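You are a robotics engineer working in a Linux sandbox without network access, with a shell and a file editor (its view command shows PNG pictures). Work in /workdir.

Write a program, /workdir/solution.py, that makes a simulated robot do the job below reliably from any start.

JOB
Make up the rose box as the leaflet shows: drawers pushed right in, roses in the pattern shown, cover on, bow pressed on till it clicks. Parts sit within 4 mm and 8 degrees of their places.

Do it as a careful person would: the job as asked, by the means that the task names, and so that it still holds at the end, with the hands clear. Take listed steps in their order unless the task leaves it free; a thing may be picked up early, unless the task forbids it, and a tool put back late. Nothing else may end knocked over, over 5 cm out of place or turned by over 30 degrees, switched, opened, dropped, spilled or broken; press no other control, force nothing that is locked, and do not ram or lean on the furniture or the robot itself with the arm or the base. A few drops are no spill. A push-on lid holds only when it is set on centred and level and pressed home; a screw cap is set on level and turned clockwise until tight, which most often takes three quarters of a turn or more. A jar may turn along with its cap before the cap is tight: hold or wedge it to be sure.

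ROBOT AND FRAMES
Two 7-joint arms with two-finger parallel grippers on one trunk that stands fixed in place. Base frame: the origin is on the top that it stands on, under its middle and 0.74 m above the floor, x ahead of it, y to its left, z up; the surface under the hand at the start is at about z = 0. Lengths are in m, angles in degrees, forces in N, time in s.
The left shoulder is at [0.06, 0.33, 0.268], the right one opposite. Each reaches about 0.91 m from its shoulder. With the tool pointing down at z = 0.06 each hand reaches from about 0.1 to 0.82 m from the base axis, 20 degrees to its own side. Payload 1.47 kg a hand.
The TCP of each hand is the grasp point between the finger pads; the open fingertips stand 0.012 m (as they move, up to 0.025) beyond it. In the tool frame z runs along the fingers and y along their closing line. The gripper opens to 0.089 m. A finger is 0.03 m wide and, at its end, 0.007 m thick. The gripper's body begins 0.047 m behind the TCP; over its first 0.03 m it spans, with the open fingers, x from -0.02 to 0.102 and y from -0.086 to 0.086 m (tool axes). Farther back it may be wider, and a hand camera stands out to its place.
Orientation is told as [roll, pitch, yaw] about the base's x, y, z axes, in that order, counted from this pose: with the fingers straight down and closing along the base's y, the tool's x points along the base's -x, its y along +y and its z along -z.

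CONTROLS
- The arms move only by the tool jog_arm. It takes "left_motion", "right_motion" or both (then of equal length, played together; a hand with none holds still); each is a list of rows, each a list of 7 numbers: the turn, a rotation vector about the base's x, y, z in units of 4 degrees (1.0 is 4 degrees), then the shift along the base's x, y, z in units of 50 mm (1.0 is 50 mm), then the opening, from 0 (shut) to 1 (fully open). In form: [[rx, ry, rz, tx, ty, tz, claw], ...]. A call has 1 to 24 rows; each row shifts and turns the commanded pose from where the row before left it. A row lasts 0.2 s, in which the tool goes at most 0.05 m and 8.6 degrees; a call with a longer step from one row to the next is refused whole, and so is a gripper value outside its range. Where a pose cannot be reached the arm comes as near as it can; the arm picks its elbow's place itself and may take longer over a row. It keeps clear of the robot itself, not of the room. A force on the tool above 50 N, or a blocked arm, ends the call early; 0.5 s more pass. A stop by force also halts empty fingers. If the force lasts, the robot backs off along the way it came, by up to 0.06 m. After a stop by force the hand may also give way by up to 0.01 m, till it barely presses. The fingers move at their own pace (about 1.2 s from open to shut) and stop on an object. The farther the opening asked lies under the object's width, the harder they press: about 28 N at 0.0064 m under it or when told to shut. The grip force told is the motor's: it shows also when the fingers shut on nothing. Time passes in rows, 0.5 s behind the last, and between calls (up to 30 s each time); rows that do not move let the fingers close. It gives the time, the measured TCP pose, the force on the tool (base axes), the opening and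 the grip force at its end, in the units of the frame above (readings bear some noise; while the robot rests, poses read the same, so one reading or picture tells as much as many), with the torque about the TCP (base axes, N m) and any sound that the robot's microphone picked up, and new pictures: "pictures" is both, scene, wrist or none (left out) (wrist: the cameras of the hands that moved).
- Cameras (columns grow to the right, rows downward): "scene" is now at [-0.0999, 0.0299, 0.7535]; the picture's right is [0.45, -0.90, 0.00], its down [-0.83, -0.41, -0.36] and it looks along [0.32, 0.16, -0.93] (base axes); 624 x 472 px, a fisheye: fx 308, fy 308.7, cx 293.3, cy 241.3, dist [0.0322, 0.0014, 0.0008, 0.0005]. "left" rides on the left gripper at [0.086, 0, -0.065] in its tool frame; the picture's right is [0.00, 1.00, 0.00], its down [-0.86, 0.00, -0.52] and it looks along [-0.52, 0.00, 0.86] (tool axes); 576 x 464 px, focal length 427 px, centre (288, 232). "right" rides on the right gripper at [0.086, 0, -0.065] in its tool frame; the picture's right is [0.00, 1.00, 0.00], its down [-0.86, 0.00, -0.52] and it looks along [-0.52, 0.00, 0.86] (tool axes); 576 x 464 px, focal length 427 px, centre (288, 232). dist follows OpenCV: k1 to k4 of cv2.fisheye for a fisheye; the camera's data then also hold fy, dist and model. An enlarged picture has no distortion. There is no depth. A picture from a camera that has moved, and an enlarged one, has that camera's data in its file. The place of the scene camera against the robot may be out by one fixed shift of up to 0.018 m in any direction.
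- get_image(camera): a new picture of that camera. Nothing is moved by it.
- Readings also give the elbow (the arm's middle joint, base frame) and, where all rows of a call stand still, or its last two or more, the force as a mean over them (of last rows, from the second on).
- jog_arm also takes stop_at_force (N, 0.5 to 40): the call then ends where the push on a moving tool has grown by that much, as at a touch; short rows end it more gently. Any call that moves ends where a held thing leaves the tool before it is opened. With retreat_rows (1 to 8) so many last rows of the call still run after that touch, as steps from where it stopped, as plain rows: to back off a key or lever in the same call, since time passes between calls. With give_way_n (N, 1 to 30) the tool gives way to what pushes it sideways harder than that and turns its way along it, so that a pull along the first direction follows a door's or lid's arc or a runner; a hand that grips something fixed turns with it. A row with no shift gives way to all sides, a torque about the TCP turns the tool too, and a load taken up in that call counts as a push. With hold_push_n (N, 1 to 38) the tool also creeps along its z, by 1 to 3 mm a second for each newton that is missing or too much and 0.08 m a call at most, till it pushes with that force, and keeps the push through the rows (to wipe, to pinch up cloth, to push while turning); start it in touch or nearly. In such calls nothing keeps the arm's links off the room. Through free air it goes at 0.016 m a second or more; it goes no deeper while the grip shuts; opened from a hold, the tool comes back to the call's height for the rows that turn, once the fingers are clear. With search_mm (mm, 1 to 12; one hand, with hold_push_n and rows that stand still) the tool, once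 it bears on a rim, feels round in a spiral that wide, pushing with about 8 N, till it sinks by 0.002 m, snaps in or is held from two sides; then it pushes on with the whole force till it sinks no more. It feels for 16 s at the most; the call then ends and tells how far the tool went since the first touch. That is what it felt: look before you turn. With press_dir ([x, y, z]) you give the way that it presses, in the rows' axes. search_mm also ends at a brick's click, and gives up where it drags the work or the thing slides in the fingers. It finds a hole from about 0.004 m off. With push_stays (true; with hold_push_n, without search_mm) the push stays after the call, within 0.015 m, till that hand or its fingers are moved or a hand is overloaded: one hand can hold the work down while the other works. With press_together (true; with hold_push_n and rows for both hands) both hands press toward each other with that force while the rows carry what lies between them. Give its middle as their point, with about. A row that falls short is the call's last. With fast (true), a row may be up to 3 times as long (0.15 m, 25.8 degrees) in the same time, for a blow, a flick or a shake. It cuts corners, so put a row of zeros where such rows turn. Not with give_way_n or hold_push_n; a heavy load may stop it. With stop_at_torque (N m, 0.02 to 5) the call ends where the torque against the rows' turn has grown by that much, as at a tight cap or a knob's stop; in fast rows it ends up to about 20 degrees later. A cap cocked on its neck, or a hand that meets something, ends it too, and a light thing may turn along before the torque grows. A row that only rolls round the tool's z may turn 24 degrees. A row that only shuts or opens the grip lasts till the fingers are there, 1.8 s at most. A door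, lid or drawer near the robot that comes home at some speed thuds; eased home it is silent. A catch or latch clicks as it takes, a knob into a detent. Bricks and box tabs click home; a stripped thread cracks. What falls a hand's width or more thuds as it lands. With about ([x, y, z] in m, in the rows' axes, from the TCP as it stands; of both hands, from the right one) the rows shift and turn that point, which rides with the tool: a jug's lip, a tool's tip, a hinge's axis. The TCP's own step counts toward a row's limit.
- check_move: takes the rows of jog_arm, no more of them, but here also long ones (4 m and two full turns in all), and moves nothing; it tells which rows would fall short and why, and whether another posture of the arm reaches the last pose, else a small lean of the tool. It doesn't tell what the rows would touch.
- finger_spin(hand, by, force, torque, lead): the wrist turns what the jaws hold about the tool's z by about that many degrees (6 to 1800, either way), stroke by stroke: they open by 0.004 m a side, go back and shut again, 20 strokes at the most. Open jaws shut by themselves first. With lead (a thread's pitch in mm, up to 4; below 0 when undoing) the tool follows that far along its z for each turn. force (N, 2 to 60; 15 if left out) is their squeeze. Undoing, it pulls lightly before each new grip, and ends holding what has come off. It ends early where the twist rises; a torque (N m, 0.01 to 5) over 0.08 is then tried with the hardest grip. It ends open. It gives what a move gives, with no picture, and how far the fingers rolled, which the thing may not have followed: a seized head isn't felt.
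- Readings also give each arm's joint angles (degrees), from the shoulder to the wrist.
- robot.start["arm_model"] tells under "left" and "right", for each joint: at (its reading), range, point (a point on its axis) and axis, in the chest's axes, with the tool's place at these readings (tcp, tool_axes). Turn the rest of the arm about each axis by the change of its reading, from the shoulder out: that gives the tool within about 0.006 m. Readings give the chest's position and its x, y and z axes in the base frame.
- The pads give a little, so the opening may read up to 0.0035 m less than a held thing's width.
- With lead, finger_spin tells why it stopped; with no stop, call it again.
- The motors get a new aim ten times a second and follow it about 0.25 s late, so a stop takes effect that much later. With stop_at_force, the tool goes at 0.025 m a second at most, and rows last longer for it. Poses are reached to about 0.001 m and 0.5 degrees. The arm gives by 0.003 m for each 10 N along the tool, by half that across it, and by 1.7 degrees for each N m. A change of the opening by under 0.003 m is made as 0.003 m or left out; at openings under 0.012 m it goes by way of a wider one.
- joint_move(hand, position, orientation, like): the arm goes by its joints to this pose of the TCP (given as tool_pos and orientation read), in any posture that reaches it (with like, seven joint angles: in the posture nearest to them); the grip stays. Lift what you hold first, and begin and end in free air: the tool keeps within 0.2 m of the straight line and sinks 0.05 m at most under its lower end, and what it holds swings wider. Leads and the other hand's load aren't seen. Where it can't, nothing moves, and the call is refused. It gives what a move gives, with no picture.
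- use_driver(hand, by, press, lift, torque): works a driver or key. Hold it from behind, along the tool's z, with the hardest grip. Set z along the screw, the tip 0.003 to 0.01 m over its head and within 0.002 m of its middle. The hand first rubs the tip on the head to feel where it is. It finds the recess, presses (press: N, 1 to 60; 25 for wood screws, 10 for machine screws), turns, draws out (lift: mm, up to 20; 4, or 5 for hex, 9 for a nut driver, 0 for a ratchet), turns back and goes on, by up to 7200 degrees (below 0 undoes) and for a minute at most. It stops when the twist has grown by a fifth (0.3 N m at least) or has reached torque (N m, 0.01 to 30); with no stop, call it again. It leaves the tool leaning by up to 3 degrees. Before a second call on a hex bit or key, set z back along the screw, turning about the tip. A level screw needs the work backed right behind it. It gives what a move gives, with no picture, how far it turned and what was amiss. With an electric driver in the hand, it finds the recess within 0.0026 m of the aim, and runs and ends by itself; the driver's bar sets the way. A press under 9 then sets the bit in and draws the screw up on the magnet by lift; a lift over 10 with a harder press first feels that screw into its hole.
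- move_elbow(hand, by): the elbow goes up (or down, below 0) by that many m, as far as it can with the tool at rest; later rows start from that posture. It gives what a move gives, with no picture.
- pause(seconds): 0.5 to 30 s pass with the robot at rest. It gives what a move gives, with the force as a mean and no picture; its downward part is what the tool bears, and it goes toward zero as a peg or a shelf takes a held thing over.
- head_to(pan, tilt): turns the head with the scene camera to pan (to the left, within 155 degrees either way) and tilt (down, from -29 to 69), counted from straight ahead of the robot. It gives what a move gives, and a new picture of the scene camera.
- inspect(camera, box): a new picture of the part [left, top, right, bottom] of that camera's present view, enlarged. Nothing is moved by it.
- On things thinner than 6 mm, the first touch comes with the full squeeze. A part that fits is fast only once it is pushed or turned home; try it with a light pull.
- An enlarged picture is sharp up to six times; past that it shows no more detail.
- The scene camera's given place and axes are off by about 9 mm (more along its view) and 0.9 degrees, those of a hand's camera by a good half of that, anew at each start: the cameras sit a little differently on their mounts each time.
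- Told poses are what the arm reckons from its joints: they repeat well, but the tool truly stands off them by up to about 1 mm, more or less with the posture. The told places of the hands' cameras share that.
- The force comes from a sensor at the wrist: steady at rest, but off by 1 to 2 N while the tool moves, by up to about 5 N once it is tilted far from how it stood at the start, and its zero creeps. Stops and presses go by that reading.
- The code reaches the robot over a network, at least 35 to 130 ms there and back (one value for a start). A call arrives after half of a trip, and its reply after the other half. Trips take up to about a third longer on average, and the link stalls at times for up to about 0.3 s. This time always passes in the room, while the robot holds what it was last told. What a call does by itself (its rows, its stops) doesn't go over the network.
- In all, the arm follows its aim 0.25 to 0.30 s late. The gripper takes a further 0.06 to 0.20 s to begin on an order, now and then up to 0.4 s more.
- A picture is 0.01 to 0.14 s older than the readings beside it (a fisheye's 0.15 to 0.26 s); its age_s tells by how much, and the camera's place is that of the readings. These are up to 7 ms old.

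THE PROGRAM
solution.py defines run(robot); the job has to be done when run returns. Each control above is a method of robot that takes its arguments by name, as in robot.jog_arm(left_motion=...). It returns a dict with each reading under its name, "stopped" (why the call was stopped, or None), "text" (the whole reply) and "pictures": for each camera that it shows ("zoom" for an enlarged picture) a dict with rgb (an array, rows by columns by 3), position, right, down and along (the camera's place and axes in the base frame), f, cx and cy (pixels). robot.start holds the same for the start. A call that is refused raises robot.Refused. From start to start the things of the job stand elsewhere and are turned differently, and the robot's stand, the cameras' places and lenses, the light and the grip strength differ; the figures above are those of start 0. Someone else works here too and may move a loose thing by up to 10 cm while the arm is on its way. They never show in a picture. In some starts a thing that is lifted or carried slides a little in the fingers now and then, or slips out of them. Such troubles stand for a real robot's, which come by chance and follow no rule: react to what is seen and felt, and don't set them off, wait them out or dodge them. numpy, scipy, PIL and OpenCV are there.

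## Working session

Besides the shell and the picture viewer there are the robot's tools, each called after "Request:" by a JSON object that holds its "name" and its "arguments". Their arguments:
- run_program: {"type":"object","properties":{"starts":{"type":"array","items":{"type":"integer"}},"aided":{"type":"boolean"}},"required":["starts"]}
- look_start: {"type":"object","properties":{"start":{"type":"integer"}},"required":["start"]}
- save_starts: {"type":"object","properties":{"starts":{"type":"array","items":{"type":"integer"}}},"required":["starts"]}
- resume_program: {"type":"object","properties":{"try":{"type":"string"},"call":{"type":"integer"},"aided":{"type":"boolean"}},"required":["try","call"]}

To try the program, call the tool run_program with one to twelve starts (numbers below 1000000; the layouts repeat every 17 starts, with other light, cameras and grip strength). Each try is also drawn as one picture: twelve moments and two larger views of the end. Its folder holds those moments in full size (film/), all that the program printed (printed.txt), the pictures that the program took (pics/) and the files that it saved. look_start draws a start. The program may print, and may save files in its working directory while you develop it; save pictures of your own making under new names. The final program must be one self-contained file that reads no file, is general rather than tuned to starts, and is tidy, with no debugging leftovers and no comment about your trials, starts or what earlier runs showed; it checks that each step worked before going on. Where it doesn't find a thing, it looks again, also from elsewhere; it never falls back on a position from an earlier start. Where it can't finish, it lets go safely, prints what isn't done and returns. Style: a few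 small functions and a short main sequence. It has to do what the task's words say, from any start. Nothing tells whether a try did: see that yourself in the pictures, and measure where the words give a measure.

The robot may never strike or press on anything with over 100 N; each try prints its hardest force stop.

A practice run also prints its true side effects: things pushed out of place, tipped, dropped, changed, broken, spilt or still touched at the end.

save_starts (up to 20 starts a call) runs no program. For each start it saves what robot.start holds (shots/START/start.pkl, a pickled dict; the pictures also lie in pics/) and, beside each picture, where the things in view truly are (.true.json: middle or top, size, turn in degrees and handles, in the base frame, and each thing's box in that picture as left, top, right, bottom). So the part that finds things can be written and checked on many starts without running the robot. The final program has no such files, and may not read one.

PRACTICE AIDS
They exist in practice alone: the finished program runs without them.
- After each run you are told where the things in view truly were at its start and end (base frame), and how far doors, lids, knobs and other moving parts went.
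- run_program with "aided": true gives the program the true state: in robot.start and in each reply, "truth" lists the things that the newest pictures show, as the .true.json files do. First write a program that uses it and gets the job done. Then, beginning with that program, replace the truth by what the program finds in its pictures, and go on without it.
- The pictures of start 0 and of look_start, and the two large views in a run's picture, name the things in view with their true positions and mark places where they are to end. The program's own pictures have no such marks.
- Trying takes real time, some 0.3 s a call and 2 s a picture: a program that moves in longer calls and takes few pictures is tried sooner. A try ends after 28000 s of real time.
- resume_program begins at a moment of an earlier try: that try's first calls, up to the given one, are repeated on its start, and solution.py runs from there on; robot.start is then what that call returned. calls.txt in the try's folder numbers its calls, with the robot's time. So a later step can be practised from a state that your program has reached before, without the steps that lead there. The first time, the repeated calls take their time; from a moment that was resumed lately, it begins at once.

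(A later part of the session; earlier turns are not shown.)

```bash
cd /workdir && cat src/16_things.py src/17_table.py
```

```text
# ---------------------------------------------------------------- things

def disc(x, y, *rings):
    """Points on level circles, each given as (radius, z)."""
    circle = turn("Z", np.arange(0, 360, 15))[:, :, 0]
    return np.concatenate([radius * circle + [x, y, z] for radius, z in rings])


def slab(x, y, half, *heights):
    return np.array([[x + sx * half[0], y + sy * half[1], z] for sx in (-1, 1) for sy in (-1, 1) for z in heights])


def frame(channel, half, width, z):
    """The four sides of a level rim."""
    return [(channel, slab(*s * way * (half - width), np.where(way, width, half), z)) for way in np.eye(2) for s in (-1, 1)]


def rose_shape(colour):
    return [("green", disc(0, 0, (0.002, -HEAD_TO_TIP), (0.0033, -0.044), (0.0033, -0.019))),
            ("green", disc(0, 0, (0.005, -0.02), (0.012, -0.016), (0.0152, -0.011))),
            (colour, disc(0, 0, (0.0155, -0.011), (0.0198, -0.001), (0.0195, 0.008), (0.012, HEAD_TO_TOP)))]


COLOURS = ("red", "white", "purple")
NAMES = {"drawer": "drawer", "cover": "cover", "bow": "bow", **{colour: colour + " rose" for colour in COLOURS}}
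SHEET = turn("Y", 30.5) @ np.array([[0, 0, 1], [0, 1, 0], [1, 0, 0]])  # from (up the leaflet, to its left, 0)

# What each kind looks like: convex parts in its own axes, each with the channel that shows it.
SHAPES = {
    "box": [("foam", slab(0, 0, FOAM_HALF, RIM_Z, FOAM_Z))],
    "veiled box": [("dim", np.r_[slab(0, 0, FOAM_HALF, FOAM_Z), slab(0, 0, (0.09, 0.065), 0.1)])],
    "drawer": [("pink", disc(0, -0.0222, (0.018, 0.025))), ("lilac", disc(0, 0.0222, (0.018, 0.025))),
               *frame("cream", DRAWER_HALF, 0.0012, DRAWER_Z)],
    "cover": frame("copper", BOX_HALF - 0.0011, 0.0016, COVER_Z),
    "peg": [("peg", disc(0, 0, (0.0062, PEG_Z - 0.003), (0.0062, PEG_Z - 0.001)))],
    "bow": [("yellow", disc(0, 0, (BOW_RADIUS, 0.001), (BOW_RADIUS - 0.002, 0.01)))],
    "rack": [("brown", slab(0, 0, RACK_HALF, 0, RACK_Z))],
    "leaflet": [("ink", part @ SHEET.T) for part in (
        slab(0.0425, -0.101, (0.0315, 0.041), 0), disc(0.048, 0.098, (0.036, 0)), disc(0.126, 0.147, (0.03, 0)),
        disc(0.125, 0.048, (0.028, 0)), slab(0.116, -0.052, (0.026, 0.049), 0))],
    **{colour: rose_shape(colour) for colour in COLOURS},
}

# What room each kind takes: blocks in its own axes, each as (middle, half sizes, radius).
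BODIES = {
    "box": [((0, 0, 0), (*BOX_HALF, FOAM_Z), 0)],
    "drawer": [((0, 0, 0), (*DRAWER_HALF, DRAWER_Z), 0), ((0, -0.056, 0.015), (0, 0, 0), 0.007)],
    "cover": [((0, 0, 0), (*BOX_HALF, COVER_Z), 0), ((0, 0, 0.06), (0, 0, 0.007), 0.007)],
    "bow": [((0, 0, 0), (0.022, 0.022, 0), 0.013), ((0, 0, 0), (0, 0, 0.018), 0.012)],
    "rack": [((0, 0, 0), (*RACK_HALF, RACK_Z), 0)],
    "lane": [((0, 0, 0), (0.04, 0.064, DRAWER_Z), 0)],
    **dict.fromkeys(COLOURS, [((0, 0, 0), (0, 0, 0), HEAD_RADIUS), ((0, 0, -0.03), (0, 0, 0.012), 0.0035)]),
}

# How well a match must score in a close picture to count as the thing.
LEAST_SCORE = {"rack": 0.25, "cover": 0.2, "drawer": 0.32, "bow": 0.45, "red": 0.5, "purple": 0.5, "white": 0.42}


@dataclass(eq=False)
class Thing:
    """Something on the table. Its place is the middle of its foot, or of its head for a rose."""
    kind: str
    pos: np.ndarray
    axes: np.ndarray = field(default_factory=lambda: np.eye(3))
    score: float = 0.0
    filled: set = field(default_factory=set)  # of the box: the seats that have their parts
    ajar: dict = field(default_factory=dict)  # of the box: by how much drawers still stand out of their seats

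    yaw = property(lambda self: heading(self.axes[:, 0]))
    tilt = property(lambda self: np.degrees(np.arccos(self.axes[2, 2].clip(-1, 1))))
    is_rose = property(lambda self: self.kind in COLOURS)

    def place(self, points):
        return self.pos + np.asarray(points) @ self.axes.T

    def local(self, points):
        return (points - self.pos) @ self.axes

    def turned(self, angle):
        return replace(self, axes=turn("Z", angle) @ self.axes)

    def moved(self, shift):
        return replace(self, pos=self.pos + shift)

    def carried(self, pos, axes):
        """The thing, given in the axes of a pose, in the base frame."""
        return replace(self, pos=pos + axes @ self.pos, axes=axes @ self.axes)

    def seen_from(self, pos, axes):
        """The thing in the axes of a pose."""
        return self.carried(-pos @ axes, axes.T)

    def seat(self, number):
        """The part that belongs in one of the box's seats, as it sits there."""
        return Thing(SEATS[number][0], self.place(SEATS[number][1]), self.axes)

    def contents(self):
        return [self.seat(number) for number in self.filled]

    def open_seats(self, seats):
        return [number for number in seats if number not in self.filled]

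    def parts(self):
        if COVER in self.filled:
            return Thing("veiled box", self.pos, self.axes).parts() + self.seat(COVER).parts()
        heads = [(None, part.parts()[-1][1]) for part in self.contents() if part.is_rose]
        return [(channel, self.place(points)) for channel, points in SHAPES[self.kind]] + heads

    def channels(self):
        return {channel for channel, _ in self.parts() if channel}

    def solids(self):
        if self.kind == "leaflet":
            return [Block(self.place(SHEET @ [0.148, 0, 0]), (0.152, 0.21, 0.003), self.axes @ SHEET)]
        berth = 0.007 if self.is_rose and self.pos[2] < 0.05 else 0  # a loose rose topples or rolls at a touch
        own = [Block(self.place(middle), half, self.axes, radius + berth) for middle, half, radius in BODIES[self.kind]]
        return own + [solid for part in self.contents() for solid in part.solids()[:1 if part.is_rose else 2]]

    def balls(self):
        """The thing itself as balls, kept off the level it stands on."""
        if self.is_rose:
            return placed(np.array([[0, 0, 0, HEAD_RADIUS - 0.003], [0, 0, -0.035, 0.003]]), self.pos, self.axes)
        (_, half, radius), *others = BODIES[self.kind]
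        plan = lattice(np.add(half[:2], radius) - 0.008, 0.025)
        levels = [np.c_[plan + z * UP, np.full(len(plan), 0.008)] for z in np.arange(0.016, max(half[2], 0.02), 0.027)]
        return placed(np.vstack(levels + [[*middle, radius] for middle, _, radius in others if middle[2]]),
                      self.pos, self.axes)


# ---------------------------------------------------------------- finding things in pictures

def edges(image):
    """Positive just inside the bright parts of an image, negative just outside."""
    return -cv2.Laplacian(cv2.GaussianBlur(image, (0, 0), 1.5), cv2.CV_32F)


def draw(view, thing, z, count, step):
    """How a thing would look on a level grid round it, for each of its channels."""
    images = {channel: np.zeros((2 * (2 * count + 1),) * 2, np.uint8) for channel in thing.channels()}
    toward = view.eye - thing.pos
    for channel, points in sorted(thing.parts(), key=lambda part: (part[0] is None, part[1].mean(0) @ toward)):
        cells = 2 * ((view.onto(points, z) - thing.pos)[:, 1::-1] / step + count) + 0.5
        hull = cv2.convexHull(np.round(16 * cells).astype(np.int32))
        for name, image in images.items():
            cv2.fillConvexPoly(image, hull, 255 * (name == channel), cv2.LINE_8, 4)
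    return {name: cv2.resize(image / np.float32(255), None, fx=0.5, fy=0.5, interpolation=cv2.INTER_AREA)
            for name, image in images.items()}


def search(views, guesses, reach, step, count=1):
    """Slides the guesses for a thing over the views by up to reach, and gives the best matches.

    The guesses share their x and y. A match scores 1 if all its outline is there.
    """
    first = guesses[0]
    points = np.concatenate([points for guess in guesses for _, points in guess.parts()])
    z, span = points[:, 2].mean(), int(reach / step) + 1
    size = int(max(abs(view.onto(points, z) - first.pos)[:, :2].max() for view in views) / step) + 6
    grid = square(at_height(first.pos, z), span + size, step)
    seen = [cv2.erode(view.sample("seen", grid), np.ones((5, 5))) for view in views]
    maps = [{name: edges(view.sample(name, grid)) * mask for name in first.channels()}
            for view, mask in zip(views, seen)]
    scores, weights = np.zeros((len(guesses), 2 * span + 1, 2 * span + 1), np.float32), np.zeros(len(guesses))
    for (i, guess), (view, shown) in product(enumerate(guesses), zip(views, maps)):
        for name, image in draw(view, guess, z, size, step).items():
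            scores[i] += cv2.matchTemplate(shown[name], image, cv2.TM_CCORR)
            weights[i] += (edges(image) * image).sum()
    shifts = square(np.zeros(3), span, step)
    odds = np.array([0.85 if 100 < guess.tilt < 170 else 1 for guess in guesses])  # a rose seldom rests on its rim
    scores *= (odds / np.sqrt(weights * weights.mean()))[:, None, None].astype(np.float32)
    best, matches = scores.max(0), []
    for _ in range(count):
        row, column = np.array(np.unravel_index(best[1:-1, 1:-1].argmax(), (2 * span - 1,) * 2)) + 1
        i = scores[:, row, column].argmax()
        between = [np.clip((high - low) / max(2 * (2 * middle - low - high), 1e-6), -0.5, 0.5) for low, middle, high in
                   (scores[i, row - 1:row + 2, column], scores[i, row, column - 1:column + 2])]
        matches.append(replace(guesses[i].moved(shifts[row, column] + step * np.r_[between, 0]),
                               score=float(scores[i, row, column] * np.sqrt(weights.mean() / weights[i]))))
        best[norm(shifts - shifts[row, column]) < 0.03] = -1
    return matches


def find(view, thing, reach, yaws, count=1):
    """The best matches for a thing, at any of the yaws and anywhere within reach."""
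    return search([view], [thing.turned(yaw) for yaw in yaws], reach, 0.003, count)


def refine(views, thing, reach=0.025):
    """A thing's place and yaw, from a guess that is within a few degrees."""
    spread = np.arange(-6, 7) * {"bow": 0, "peg": 0, "drawer": 3}.get(thing.kind, 1)
    rough = search(views, [thing.turned(angle) for angle in np.unique(spread)], reach, 0.002)[0]
    fine = search(views, [rough.turned(angle) for angle in np.unique(spread / 5)], 0.004, 0.0008)[0]
    return replace(fine, score=rough.score)


def rose_poses(colour, place, floor, step=20):
    """A rose that stands at a place, with its stem in the floor if that is raised, and tipped ones."""
    tipped = [(tilt, way) for tilt in (80, 135) for way in range(0, 360, step)] + [(180, 0)]
    return [Thing(colour, at_height(place, max(floor - STEM, 0) + HEAD_TO_TIP))] + [
        Thing(colour, at_height(place, floor + 0.019), turn("ZY", way, tilt)) for tilt, way in tipped]


def refine_rose(views, rose, floor):
    """A rose's colour, place and tilt, from a guess at its place; floor(place) is the height under it."""
    rose = search(views, rose_poses(rose.kind, rose.pos, floor(rose.pos)), 0.028, 0.002)[0]
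    shares = {colour: np.mean([view.sample(colour, square(rose.pos, 4, 0.004)) for view in views])
              for colour in ("red", "purple")}
    colour = max(shares, key=shares.get) if max(shares.values()) > 0.15 else "white"
    rough = search(views, rose_poses(colour, rose.pos, floor(rose.pos)), 0.015, 0.002)[0]
    nods = [0] if rough.tilt < 1 else [0, 11] if rough.tilt < 100 else range(-24, 25, 12)
    turns = [0] if rough.tilt < 1 else np.arange(-3, 4) * (4 if rough.tilt < 170 else 26)
    guesses = [replace(rough, axes=turn("Z", angle) @ rough.axes @ turn("Y", nod))
               for angle, nod in product(turns, nods)]
    return replace(search(views, guesses, 0.005, 0.0013)[0], score=rough.score)


def find_holes(view, box):
    """The holes of the foam that show empty, as {number: place}."""
    found = {}
    for number, hole in enumerate(box.place(HOLES)):
        grid = square(hole - 0.0015 * UP, 44, 0.0005)
        light = view.sample("light", grid)
        foam = view.sample("foam", grid) * view.sample("seen", grid) > 0.5
        if foam.mean() < 0.25:
            continue
        labels, count = ndimage.label(light < 0.55 * np.median(light[foam]))
        for blob in (labels == label for label in range(1, count + 1)):
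            if not 130 < blob.sum() < 480:
                continue
            middle = grid[blob].mean(0)
            away = norm(grid - middle)
            ring = (away > 0.0065) & (away < 0.008)
            if norm(middle - hole) < 0.014 and away[blob].max() < 0.0068 and foam[ring].mean() > 0.7:
                found[number] = middle
    return found


def fit_to_holes(box, holes):
    """The box moved onto its holes as found; they set its yaw too where they lie far enough apart."""
    model, found = box.place(HOLES[list(holes)]), np.array(list(holes.values()))
    a, b = (points[:, 0] - points[:, 0].mean() + 1j * (points[:, 1] - points[:, 1].mean()) for points in (model, found))
    box = box.turned(np.angle((b * a.conj()).sum(), deg=True) if abs(a).max() > 0.04 else 0)
    return box.moved(at_height((found - box.place(HOLES[list(holes)])).mean(0), 0))


def fit_mount(camera, misses, extras=0):
    """Sets a camera's mount, and gives some extra unknowns, so that misses(extras) in pixels are least."""
    def errors(x):
        camera.mount = x[:7]
        return np.r_[np.ravel(misses(x[7:])), 0.4 * x[:7] / np.repeat([0.01, 0.005, 0.006], [3, 3, 1])]

    x = optimize.least_squares(errors, np.r_[camera.mount, np.zeros(extras)], loss="soft_l1", x_scale=0.01).x
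    camera.mount = x[:7]
    return x[7:]


def calibrate(camera, sightings, box):
    """Makes a hand camera's sightings (view, hole numbers, pixels) of the box agree; gives the box."""
    def posed(x):
        return box.moved(at_height(x, 0)).turned(np.degrees(x[2]))

    return posed(fit_mount(camera, lambda x: np.concatenate(
        [view.pixels(posed(x).place(HOLES[numbers] - 0.0015 * UP)) - pixels for view, numbers, pixels in sightings]), 3))


def align(view, things):
    """Makes the scene camera show things at the places where the hands' cameras have found them."""
    pairs = [(thing, search([view], [thing], 0.035, 0.002)[0]) for thing in things]
    pairs = [(thing.pos, view.pixels(match.pos)) for thing, match in pairs if match.score > 0.3]
    fit_mount(view.camera, lambda _: [view.pixels(place) - pixel for place, pixel in pairs])


def slot_evidence(view, box):
    """Above 0 if the box's front shows dark slots, below 0 if it shows a plain wall, else 0."""
    def light(x, half):
        patch = box.place([[[x + u, -BOX_HALF[1], z] for u in np.linspace(-half, half, 9)] for z in (0.026, 0.03, 0.033)])
        return np.median(view.sample("light", patch)) if view.sample("seen", patch).mean() > 0.7 else np.nan

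    if unit(view.eye - box.place([0, -BOX_HALF[1], 0.03])) @ -box.axes[:, 1] < 0.24:
        return 0.0
    return float(np.nan_to_num(0.82 - np.mean([light(x, 0.022) for x in SLOTS_X]) / light(0, 0.014)).clip(-0.3, 0.3))


def find_stem_tip(view, rose):
    """The end of a held rose's stem, taken to lie a stem's length from the head; None if it doesn't show."""
    ahead = rose.place([0, 0, -0.034])
    ray = unit(ahead - view.eye)
    along = unit(np.cross(np.cross(ray, -rose.axes[:, 2]), ray))
    cells = square(np.zeros(3), 70, 0.0004)
    grid = ahead + cells[..., :1] * along + cells[..., 1:2] * np.cross(ray, along)
    green = cv2.morphologyEx(np.uint8(view.sample("green", grid) > 0.4), cv2.MORPH_OPEN, np.ones((4, 4)))
    labels, count = ndimage.label(green)
    sizes = np.bincount(labels[:, 45:96].ravel(), minlength=count + 1)[1:]
    if not count or sizes.max() < 60:
        return None
    stem = grid[labels == sizes.argmax() + 1]
    lengths = stem @ along
    ray = unit(stem[lengths > lengths.max() - 0.003].mean(0) - view.eye)
    near = (rose.pos - view.eye) @ ray
    square_miss = norm(rose.pos - view.eye) ** 2 - near ** 2
    return view.eye + ray * (near + np.sqrt(max((HEAD_TO_TIP - 0.001) ** 2 - square_miss, 0)))


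# ---------------------------------------------------------------- the table

class Table:
    """What is known of the table: the job's things, the walls, and where anything else stands."""
    CELL = 0.005

    def __init__(self):
        self.things = []
        self.walls = [Block(np.array(way), (2, 2, 2)) for way in ((2.68, 0, 0), (0, 2 + LEAST_ROOM, 0))]  # until seen
        self.reserved = []  # room that has to stay free, as things
        self.box_place = None  # where the box stood before it was shifted
        self.move, self.failed = None, []  # the move that was begun last, and those that did not work out
        self.grid = square(np.array([0.38, 0.22, 0]), 164, self.CELL)[72:258]
        self.eye = UP  # of the scene camera
        self.known, self.clutter = np.zeros((2, *self.grid.shape[:2]), bool)
        self.to_clutter = self.to_unknown = np.ones(self.known.shape)

    box = property(lambda self: next(iter(self.all("box")), None))

    def all(self, *kinds):
        return [thing for thing in self.things if thing.kind in kinds]

    def update(self, old, new):
        self.things[self.things.index(old)] = new
        return new

    def solids(self, ignore=()):
        return STAND + self.walls + [solid for thing in self.things if thing not in ignore for solid in thing.solids()]

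    def floor(self, point):
        """The height of what a thing at this place would lie on."""
        tops = [0.0]
        for thing in self.all("box", "rack", "cover"):
            half = BODIES[thing.kind][0][1]
            if (abs(thing.local(point)[:2]) < np.add(half[:2], 0.005)).all():
                tops.append(thing.pos[2] + half[2])
        return max(tops)

    def find_walls(self, view):
        """A wall stands where the table's colour gives way to the wall's for good, behind or to a side."""
        view, self.walls = view.without(self.things, 0.02), []
        behind = np.array([view.sample("wall", self.grid), view.sample("seen", self.grid)])
        xs, ys = self.grid[:, 0, 0], self.grid[0, :, 1]
        left = behind[:, (xs > 0.3) & (xs < 0.7)].transpose(0, 2, 1)
        for (wall, seen), places, way in ((behind, xs, (1, 0, 0)), (left, ys, (0, 1, 0)),
                                          (left[:, ::-1], -ys[::-1], (0, -1, 0))):
            rises = ndimage.correlate1d(wall, np.repeat([-1, 1], 6) / 6, axis=0)
            share = ndimage.uniform_filter1d(((wall * seen).sum(1) + 1) / (seen.sum(1) + 1), 5)
            lasts = np.r_[np.minimum.accumulate(share[::-1])[::-1][6:], np.ones(6)] > 0.2
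            rise = np.sort(rises, axis=1)[:, -40:].mean(1) * (places > (0.62 if way[0] else 0.42)) * lasts
            if rise.max() > 0.45:
                room = max(places[rise.argmax()] - 0.035, LEAST_ROOM)
                self.walls.append(Block((2 + room) * np.array(way), (2, 2, 2)))

    def map_clutter(self, views, keep=True):
        """Notes what the scene view and further ones show besides the job's things, where that is not yet known."""
        known, clutter, self.eye = self.known.copy(), self.clutter.copy(), views[0].eye
        to_walls = clearance(np.insert(self.grid, 3, 0.02, -1), self.walls)
        for view in (view.without(self.things, 0.014) for view in views):
            fresh = (view.sample("seen", self.grid) > 0.99) & ~known
            marks = (view.sample("other", self.grid) > 0.5) & (to_walls > 0)
            marks |= (view.sample("wall", self.grid) < 0.3) & (to_walls < -0.08)
            clutter |= ndimage.binary_opening(ndimage.binary_closing(marks & fresh, np.ones((3, 3))), np.ones((3, 3)))
            known |= fresh | (to_walls < 0)
        for thing in self.things:
            known |= clearance(np.insert(self.grid + thing.pos[2] * UP, 3, 0.018, -1), thing.solids()) < 0
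        unknown = ndimage.binary_opening(~known, np.ones((5, 5))) | (self.grid[..., 0] < -0.03)
        joined = cv2.morphologyEx(np.uint8(clutter), cv2.MORPH_CLOSE, np.ones((19, 9))) > 0
        self.to_clutter, self.to_unknown = (ndimage.distance_transform_edt(~area) * self.CELL for area in (joined, unknown))
        if keep:
            self.known, self.clutter = known, clutter

    def room(self, balls, distances):
        cells = np.moveaxis((balls[..., :2] - self.grid[0, 0, :2]) / self.CELL, -1, 0)
        return ndimage.map_coordinates(distances, cells, order=1, mode="nearest") - balls[..., 3]

    def clutter_gaps(self, balls):
        """How far balls are from the other things, which may reach up as far as they hide the table from the scene camera."""
        low = (balls[..., 2:3] - balls[..., 3:]).clip(0, 0.3)
        behind = np.concatenate([balls[..., :3] + (balls[..., :3] - self.eye) * low / (self.eye[2] - low), balls[..., 3:]], -1)
        return np.max([self.room(balls, self.to_clutter), self.room(behind, self.to_clutter) - 0.01, low[..., 0] - 0.28], 0)

    def free_room(self, balls, ignore=()):
        """How much bare table there is round each of some rows of balls; what wasn't seen counts in part."""
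        solids = self.solids(ignore) + [solid for thing in self.reserved for solid in thing.solids()]
        return np.min([clearance(balls, solids), self.room(balls, self.to_clutter),
                       (self.room(balls, self.to_unknown) + 0.01).clip(0.005)], axis=(0, -1))
```

```bash
cd /workdir && cat src/30_survey.py src/90_main.py
```

```text
# ---------------------------------------------------------------- looking over the table

class Bench:
    """The robot with its two arms and its scene camera, and what it knows of the table."""

    def __init__(self, robot):
        self.robot, self.table, self.camera = robot, Table(), Camera()
        readings = dict(robot.start)
        self.arms = [Arm(side, robot, readings, self.table) for side in ("right", "left")]
        self.arms[0].other, self.arms[1].other = self.arms[::-1]
        self.calibrated = False

    free_arms = property(lambda self: [arm for arm in self.arms if not arm.held])
    filled = property(lambda self: self.table.box.filled if self.table.box else set())

    def rest(self):
        for arm in sorted(self.arms, key=lambda arm: arm.pos[2]):
            arm.choose_home()
            arm.rest()

    def scene(self):
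        """The table from above, joined from three enlarged pictures of the scene camera."""
        picture = self.robot.head_to(pan=10, tilt=58)["pictures"]["scene"]
        view, tiles = View(Camera(), picture), []
        for y in (-0.28, 0.14, 0.58):
            ray = unit([0.36, y, 0] - view.eye) @ view.axes
            middle = view.centre + view.focal * np.arccos(ray[2]) * unit(ray[:2])
            box = np.r_[(middle - 145).clip(0), np.minimum(middle + 145, np.subtract(picture["rgb"].shape[1::-1], 1))]
            tiles.append(self.robot.inspect(camera="scene", box=box.astype(int).tolist())["pictures"]["zoom"])
        view = View(self.camera, flatten(tiles))
        hide_robot(view, self.arms)
        return view


def side_looks(arms, box, side):
    """Moves that show the box's top and its front (side 1) or its back (side -1)."""
    yaws = box.yaw + 90 * side + np.array([0, 15, -15, 30, -30])
    return look_moves(arms, box.place([0, -0.03 * side, 0.05]), 0.27, (52, 45), yaws)


def learn_box(bench):
    """Calibrates both hands' cameras on the holes of the box, and finds on which side its slots are."""
    table, evidence = bench.table, 0.0
    for arm in bench.arms:
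        sightings = []
        for side in (0, 1, -1, 2):
            box = table.box
            if side in (1, -1):
                view = look(side_looks([arm], box, side))
            elif len(sightings) < 3:
                yaws = heading(arm.axes[:, 0]) + np.arange(-120, 121, 30) if side else range(0, 360, 30)
                view = look(look_moves([arm], box.place([0, 0, FOAM_Z]), 0.25, (59, 50) if side else (88, 72), yaws))
            else:
                break
            box = view and refine([view], box, 0.12)
            holes = find_holes(view, box) if box else {}
            if len(holes) >= 6:
                sightings.append((view, list(holes), view.pixels(np.array(list(holes.values())))))
                box = table.update(table.box, calibrate(arm.camera, sightings, box))
            if box and box.score > 0.25:
                evidence += slot_evidence(view, box) - slot_evidence(view, box.turned(180))
    if evidence == 0:
        raise Trouble("the box and its slots are not to be seen")
    table.update(table.box, table.box.turned(0 if evidence > 0 else 180))
    bench.calibrated = True


def locate_leaflet(table, scene):
    leaflet = refine([scene], find(scene, Thing("leaflet", MIDDLE), 0.6, [0])[0], 0.04)
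    table.things = [thing for thing in table.things if thing.kind != "leaflet"] + [refine([scene], leaflet)]


def locate_box(bench, scene):
    """Finds the box, and moves the scene camera's view to where the hands' cameras see it."""
    table = bench.table
    box = replace(table.box or Thing("box", MIDDLE), pos=MIDDLE)
    table.things = [refine([scene], find(scene, box, 0.6, range(-90, 90, 3))[0])]
    rough = table.box
    locate_leaflet(table, scene)
    if not bench.calibrated:
        table.find_walls(scene)
        table.map_clutter([scene], keep=False)
        bench.rest()
        learn_box(bench)
    else:
        box, holes = track_box(table, look(look_moves(bench.arms, rough.place([0, 0, FOAM_Z]), 0.28)))
        box.filled.difference_update(holes)
    scene.camera.mount[3:6] += (table.box.pos - rough.pos) @ scene.told_axes
    locate_leaflet(table, scene)


def track_box(table, view, least=0.15):
    """Follows the box in a hand's picture; gives it, with the holes that show empty."""
    box = view and refine([view], table.box, 0.12)
    if not box or box.score < least:
        raise Trouble("the box is not where it was")
    holes = find_holes(view, box)
    return table.update(table.box, fit_to_holes(box, holes) if holes else box), holes


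def sweep(bench, views, most):
    """Adds hands' pictures of those parts of the table that none of the views shows."""
    table = bench.table
    grid = table.grid + 0.03 * UP
    unseen = (clearance(np.insert(grid, 3, 0.015, -1), table.solids()) > 0) & (abs(grid[..., 0] - 0.28) < 0.3)
    unseen &= np.min([norm(grid[..., :2] - shoulder[:2]) for shoulder in SHOULDER.values()], axis=0) < 0.7
    unseen &= norm(grid - table.box.pos) < 0.62
    for view in views:
        unseen &= view.sample("seen", grid) < 0.5
    for _ in range(most):
        patches = ndimage.binary_opening(unseen, np.ones((7, 7)))
        if not patches.any():
            return
        spot = grid[patches][ndimage.gaussian_filter(patches * 1.0, 14)[patches].argmax()]
        view = look(move for distance in (0.38, 0.3) for move in look_moves(bench.arms, spot, distance, (80, 65)))
        unseen &= norm(grid - spot) > 0.06
        if view:
            views.append(view)
            unseen &= ndimage.minimum_filter(view.sample("seen", grid), 5) < 0.5


def guesses_in(view, kind, table):
    """Where things of a kind may be in a view of the table."""
    middle = at_height(view.onto(view.eye + view.axes[:, 2], 0), 0) if view.picture["along"][2] > -1 else MIDDLE
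    reach = 0.62 if middle is MIDDLE else 0.3
    if kind in COLOURS:
        return search([view], rose_poses(kind, middle, 0, 30), reach, 0.003, 7)
    if kind == "cover":
        pegs = search([view], [Thing("peg", middle)], reach, 0.002, 3)
        return [find(view, Thing(kind, at_height(peg.pos, 0)), 0.012, range(-90, 90, 2))[0] for peg in pegs]
    yaws = {"drawer": range(-180, 180, 10), "rack": range(-90, 90, 4), "bow": [0]}[kind]
    on_top = find(view, table.box.seat(BOW), 0.08, yaws) if kind == "bow" and COVER in table.box.filled else []
    return on_top + find(view, Thing(kind, middle), reach, yaws, 3)


def sight(table, views, thing):
    """A thing as some close views show it, or None if it isn't there."""
    if thing.is_rose:
        seen = refine_rose(views, thing, table.floor)
    elif thing.kind == "cover":
        peg = refine(views, Thing("peg", thing.pos))  # unless a lamp's glare hides it
        seen = refine(views, thing) if peg.score < 0.6 else refine(views, replace(thing, pos=peg.pos), 0.003)
    else:
        seen = refine(views, thing)
    return seen if seen.score > LEAST_SCORE[thing.kind] else None


def examine(bench, views, guess):
    """Checks a guess in hands' pictures from close by, taken now if need be; a good one stands where none can be had."""
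    middle = guess.pos if guess.is_rose else guess.pos + 0.03 * UP
    radius, distance = {"cover": (0.07, 0.3), "rack": (0.07, 0.32)}.get(guess.kind, (0.035, 0.25))
    close = [view for view in views if norm(view.eye - middle) < distance + 0.09 and view.shows(middle, radius)
             and unit(view.eye - middle)[2] > 0.78]
    for needed in range(1, 3 if guess.is_rose and bench.table.floor(middle) != RACK_Z else 2):
        if len(close) < needed:
            yaws = heading(close[0].eye - middle) + np.arange(-90, 91, 30) if close else range(0, 360, 30)
            view = look(look_moves(bench.arms, middle, distance, (62, 72) if close else (88, 72, 59), yaws))
            close += [view] * bool(view)
            views += [view] * bool(view)
        if not close:
            return guess if guess.score >= LEAST_SCORE[guess.kind] else None
        close.sort(key=lambda view: norm(view.eye - middle))
        guess = sight(bench.table, close[:needed], guess)
        if not guess:
            return None
    return guess


def gather(bench, views, kind, count, earlier):
    """Puts up to so many things of a kind on the table's list, trying the likeliest places first."""
    table = bench.table
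    guesses = [guess for view in views for guess in guesses_in(view, kind, table)]
    guesses += [replace(thing, score=LEAST_SCORE[kind]) for thing in earlier if thing.kind == kind]
    tried = []
    for guess in sorted(guesses, key=lambda guess: -guess.score):
        if len(table.all(kind)) >= count or len(tried) >= count + 3 or guess.score < 0.7 * LEAST_SCORE[kind]:
            break
        if is_new(table, guess) and all(norm(guess.pos - place) > 0.03 for place in tried):
            thing = examine(bench, views, guess)
            tried.append(guess.pos)
            if thing and is_new(table, thing):
                table.things.append(thing)


def is_new(table, thing):
    """Whether a thing could be at its place, given what is already known to be on the table."""
    kinds = COLOURS if thing.is_rose else [thing.kind]
    known = [other for other in table.things + table.box.contents() if other.kind in kinds]
    if any(norm((other.pos - thing.pos)[:2]) < 0.03 for other in known):
        return False
    leaflet = table.all("leaflet")[0].local(thing.pos)
    behind = leaflet[0] > 0.025 and abs(leaflet[1]) < 0.2
    return not behind and clearance(np.r_[thing.pos, 0], STAND + table.walls) > 0 and thing.pos[0] > -0.05


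def wanted(bench):
    """How many things of each kind should be loose on the table."""
    counts = Counter(["rack"] + [SEATS[number][0] for number in bench.table.box.open_seats(range(len(SEATS)))])
    counts.subtract(arm.held.kind for arm in bench.arms if arm.held)
    return {kind: counts[kind] for kind in ("rack", "cover", "drawer", "bow", "purple", "red", "white")}


def survey(bench):
    """Finds everything anew: first from above, then with the hands' cameras."""
    table, earlier, first = bench.table, bench.table.things, not bench.table.known.any()
    bench.rest()
    scene = bench.scene()
    locate_box(bench, scene)
    views, more = [scene], []
    sweep(bench, views, 4 * first)
    for thorough in (False, True):
        for kind, count in wanted(bench).items():
            if thorough and len(table.all(kind)) < count and not more:
                more = views[1:]
                sweep(bench, more, 10)
                views = [scene] + more
            if len(table.all(kind)) < count:
                table.map_clutter([scene], keep=False)
                gather(bench, views, kind, count, earlier)
    align(scene, [thing for thing in table.things if thing.kind != "leaflet"])
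    locate_leaflet(table, scene)
    if first:
        table.find_walls(scene)
    table.map_clutter(views)


# ---------------------------------------------------------------- the job

def fit(arm, seats):
    """Fits the part that an arm holds into one of the seats; tells if the arm could get there."""
    for seat in seats_for(arm.held, seats):
        move = begin(seat_moves(arm, arm.held, seat))
        if move:
            FITTERS[arm.held.kind](arm, seat, move.poses[-1][1])
            return True
    return False


def fetch(bench, seats):
    """Takes a part for one of the seats, the most awkward first, or else moves one to a better place."""
    table = bench.table
    parts = [thing for thing in table.things if seats_for(thing, seats)]
    loose = [part for part in parts if table.floor(part.pos) != RACK_Z]
    awkward = [part for part in loose if part.tilt > 10
               and all(other.tilt > 10 or norm(other.pos - part.pos) > 0.14 for other in loose)]
    parts.sort(key=lambda part: (part not in awkward, part not in loose, part.tilt > 10, norm(part.pos - table.box.pos)))
    if not parts:
        raise Trouble(f"no {NAMES[SEATS[seats[0]][0]]} is to be seen")
    for part in parts:
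        plan = good_plan(plans(bench.free_arms, part, seats_for(part, seats), seat_moves))
        if plan and plan.cost > 7 and set_aside(bench, part, worst=plan.cost + 0.5):
            return
        if plan:
            _say('plan', _err(part), plan.arm.side, plan.goal, round(plan.cost, 1), round(lean(plan.held.axes * -1)))
            if part.kind in ("drawer", "cover"):
                look_at_box(table, [plan.arm])
            if take(plan) and not fit(plan.arm, [plan.goal]):
                unload(plan.arm)
            return
    if not any(set_aside(bench, part) for part in parts):
        work_free(bench, parts[0])


def complete(bench, seats):
    """Fills the seats of one stage."""
    for _ in range(3 * len(seats) + 2):
        for seat in list(bench.table.box.ajar):
            push_drawer(bench.table, bench.free_arms, seat)
        empty = bench.table.box.open_seats(seats)
        if not empty:
            return
        holding = [arm for arm in bench.arms if arm.held]
        if not any(fit(arm, empty) for arm in holding):
            for arm in holding:
                if seats_for(arm.held, empty) or not bench.table.reserved:
                    unload(arm)
            fetch(bench, empty)
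    raise Trouble("a part does not go to its seat")


def assemble(bench):
    if not bench.free_arms:
        unload(min(bench.arms, key=lambda arm: (arm.held.kind == "cover", arm.held.is_rose)))
    survey(bench)
    if lanes(bench.table.box):
        make_room(bench)
    complete(bench, STAGES["drawers"])
    restore_room(bench)
    for seats in STAGES.values():
        complete(bench, seats)


def back_off(bench):
    for arm in bench.arms:
        arm.rise(0.2)
        if not arm.held:
            arm.set_gap(FULL_GAP)


def empty_hands(bench):
    back_off(bench)
    for arm in bench.arms:
        if arm.held:
            unload(arm)


def let_go(bench):
    """Lowers what the hands hold till it touches something, and lets go of it there."""
    for arm in bench.arms:
        if arm.held:
            arm.feel(at_height(arm.pos, 0.02))
            arm.release(GRIPS[arm.held.kind].wide)


def leave(bench):
    """Puts down what the hands still hold, and takes them out of the way."""
    for step in (empty_hands, empty_hands, let_go, back_off, Bench.rest):
        try:
            step(bench)
        except Trouble as trouble:
            print(f"While leaving: {trouble}.")


def run(robot):
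    bench, setbacks = Bench(robot), Counter()
    while len(bench.filled) < len(SEATS) and setbacks[len(bench.filled)] < 8:
        try:
            back_off(bench)
            assemble(bench)
        except Trouble as trouble:
            print(f"Looking again: {trouble}.")
            setbacks[len(bench.filled)] += 1
            bench.table.failed += [bench.table.move] if bench.table.move else []
    leave(bench)
    undone = [name for name, seats in STAGES.items() if not bench.filled.issuperset(seats)]
    print(f"Not done: {', '.join(undone)}." if undone else "The rose box is made up.")
```

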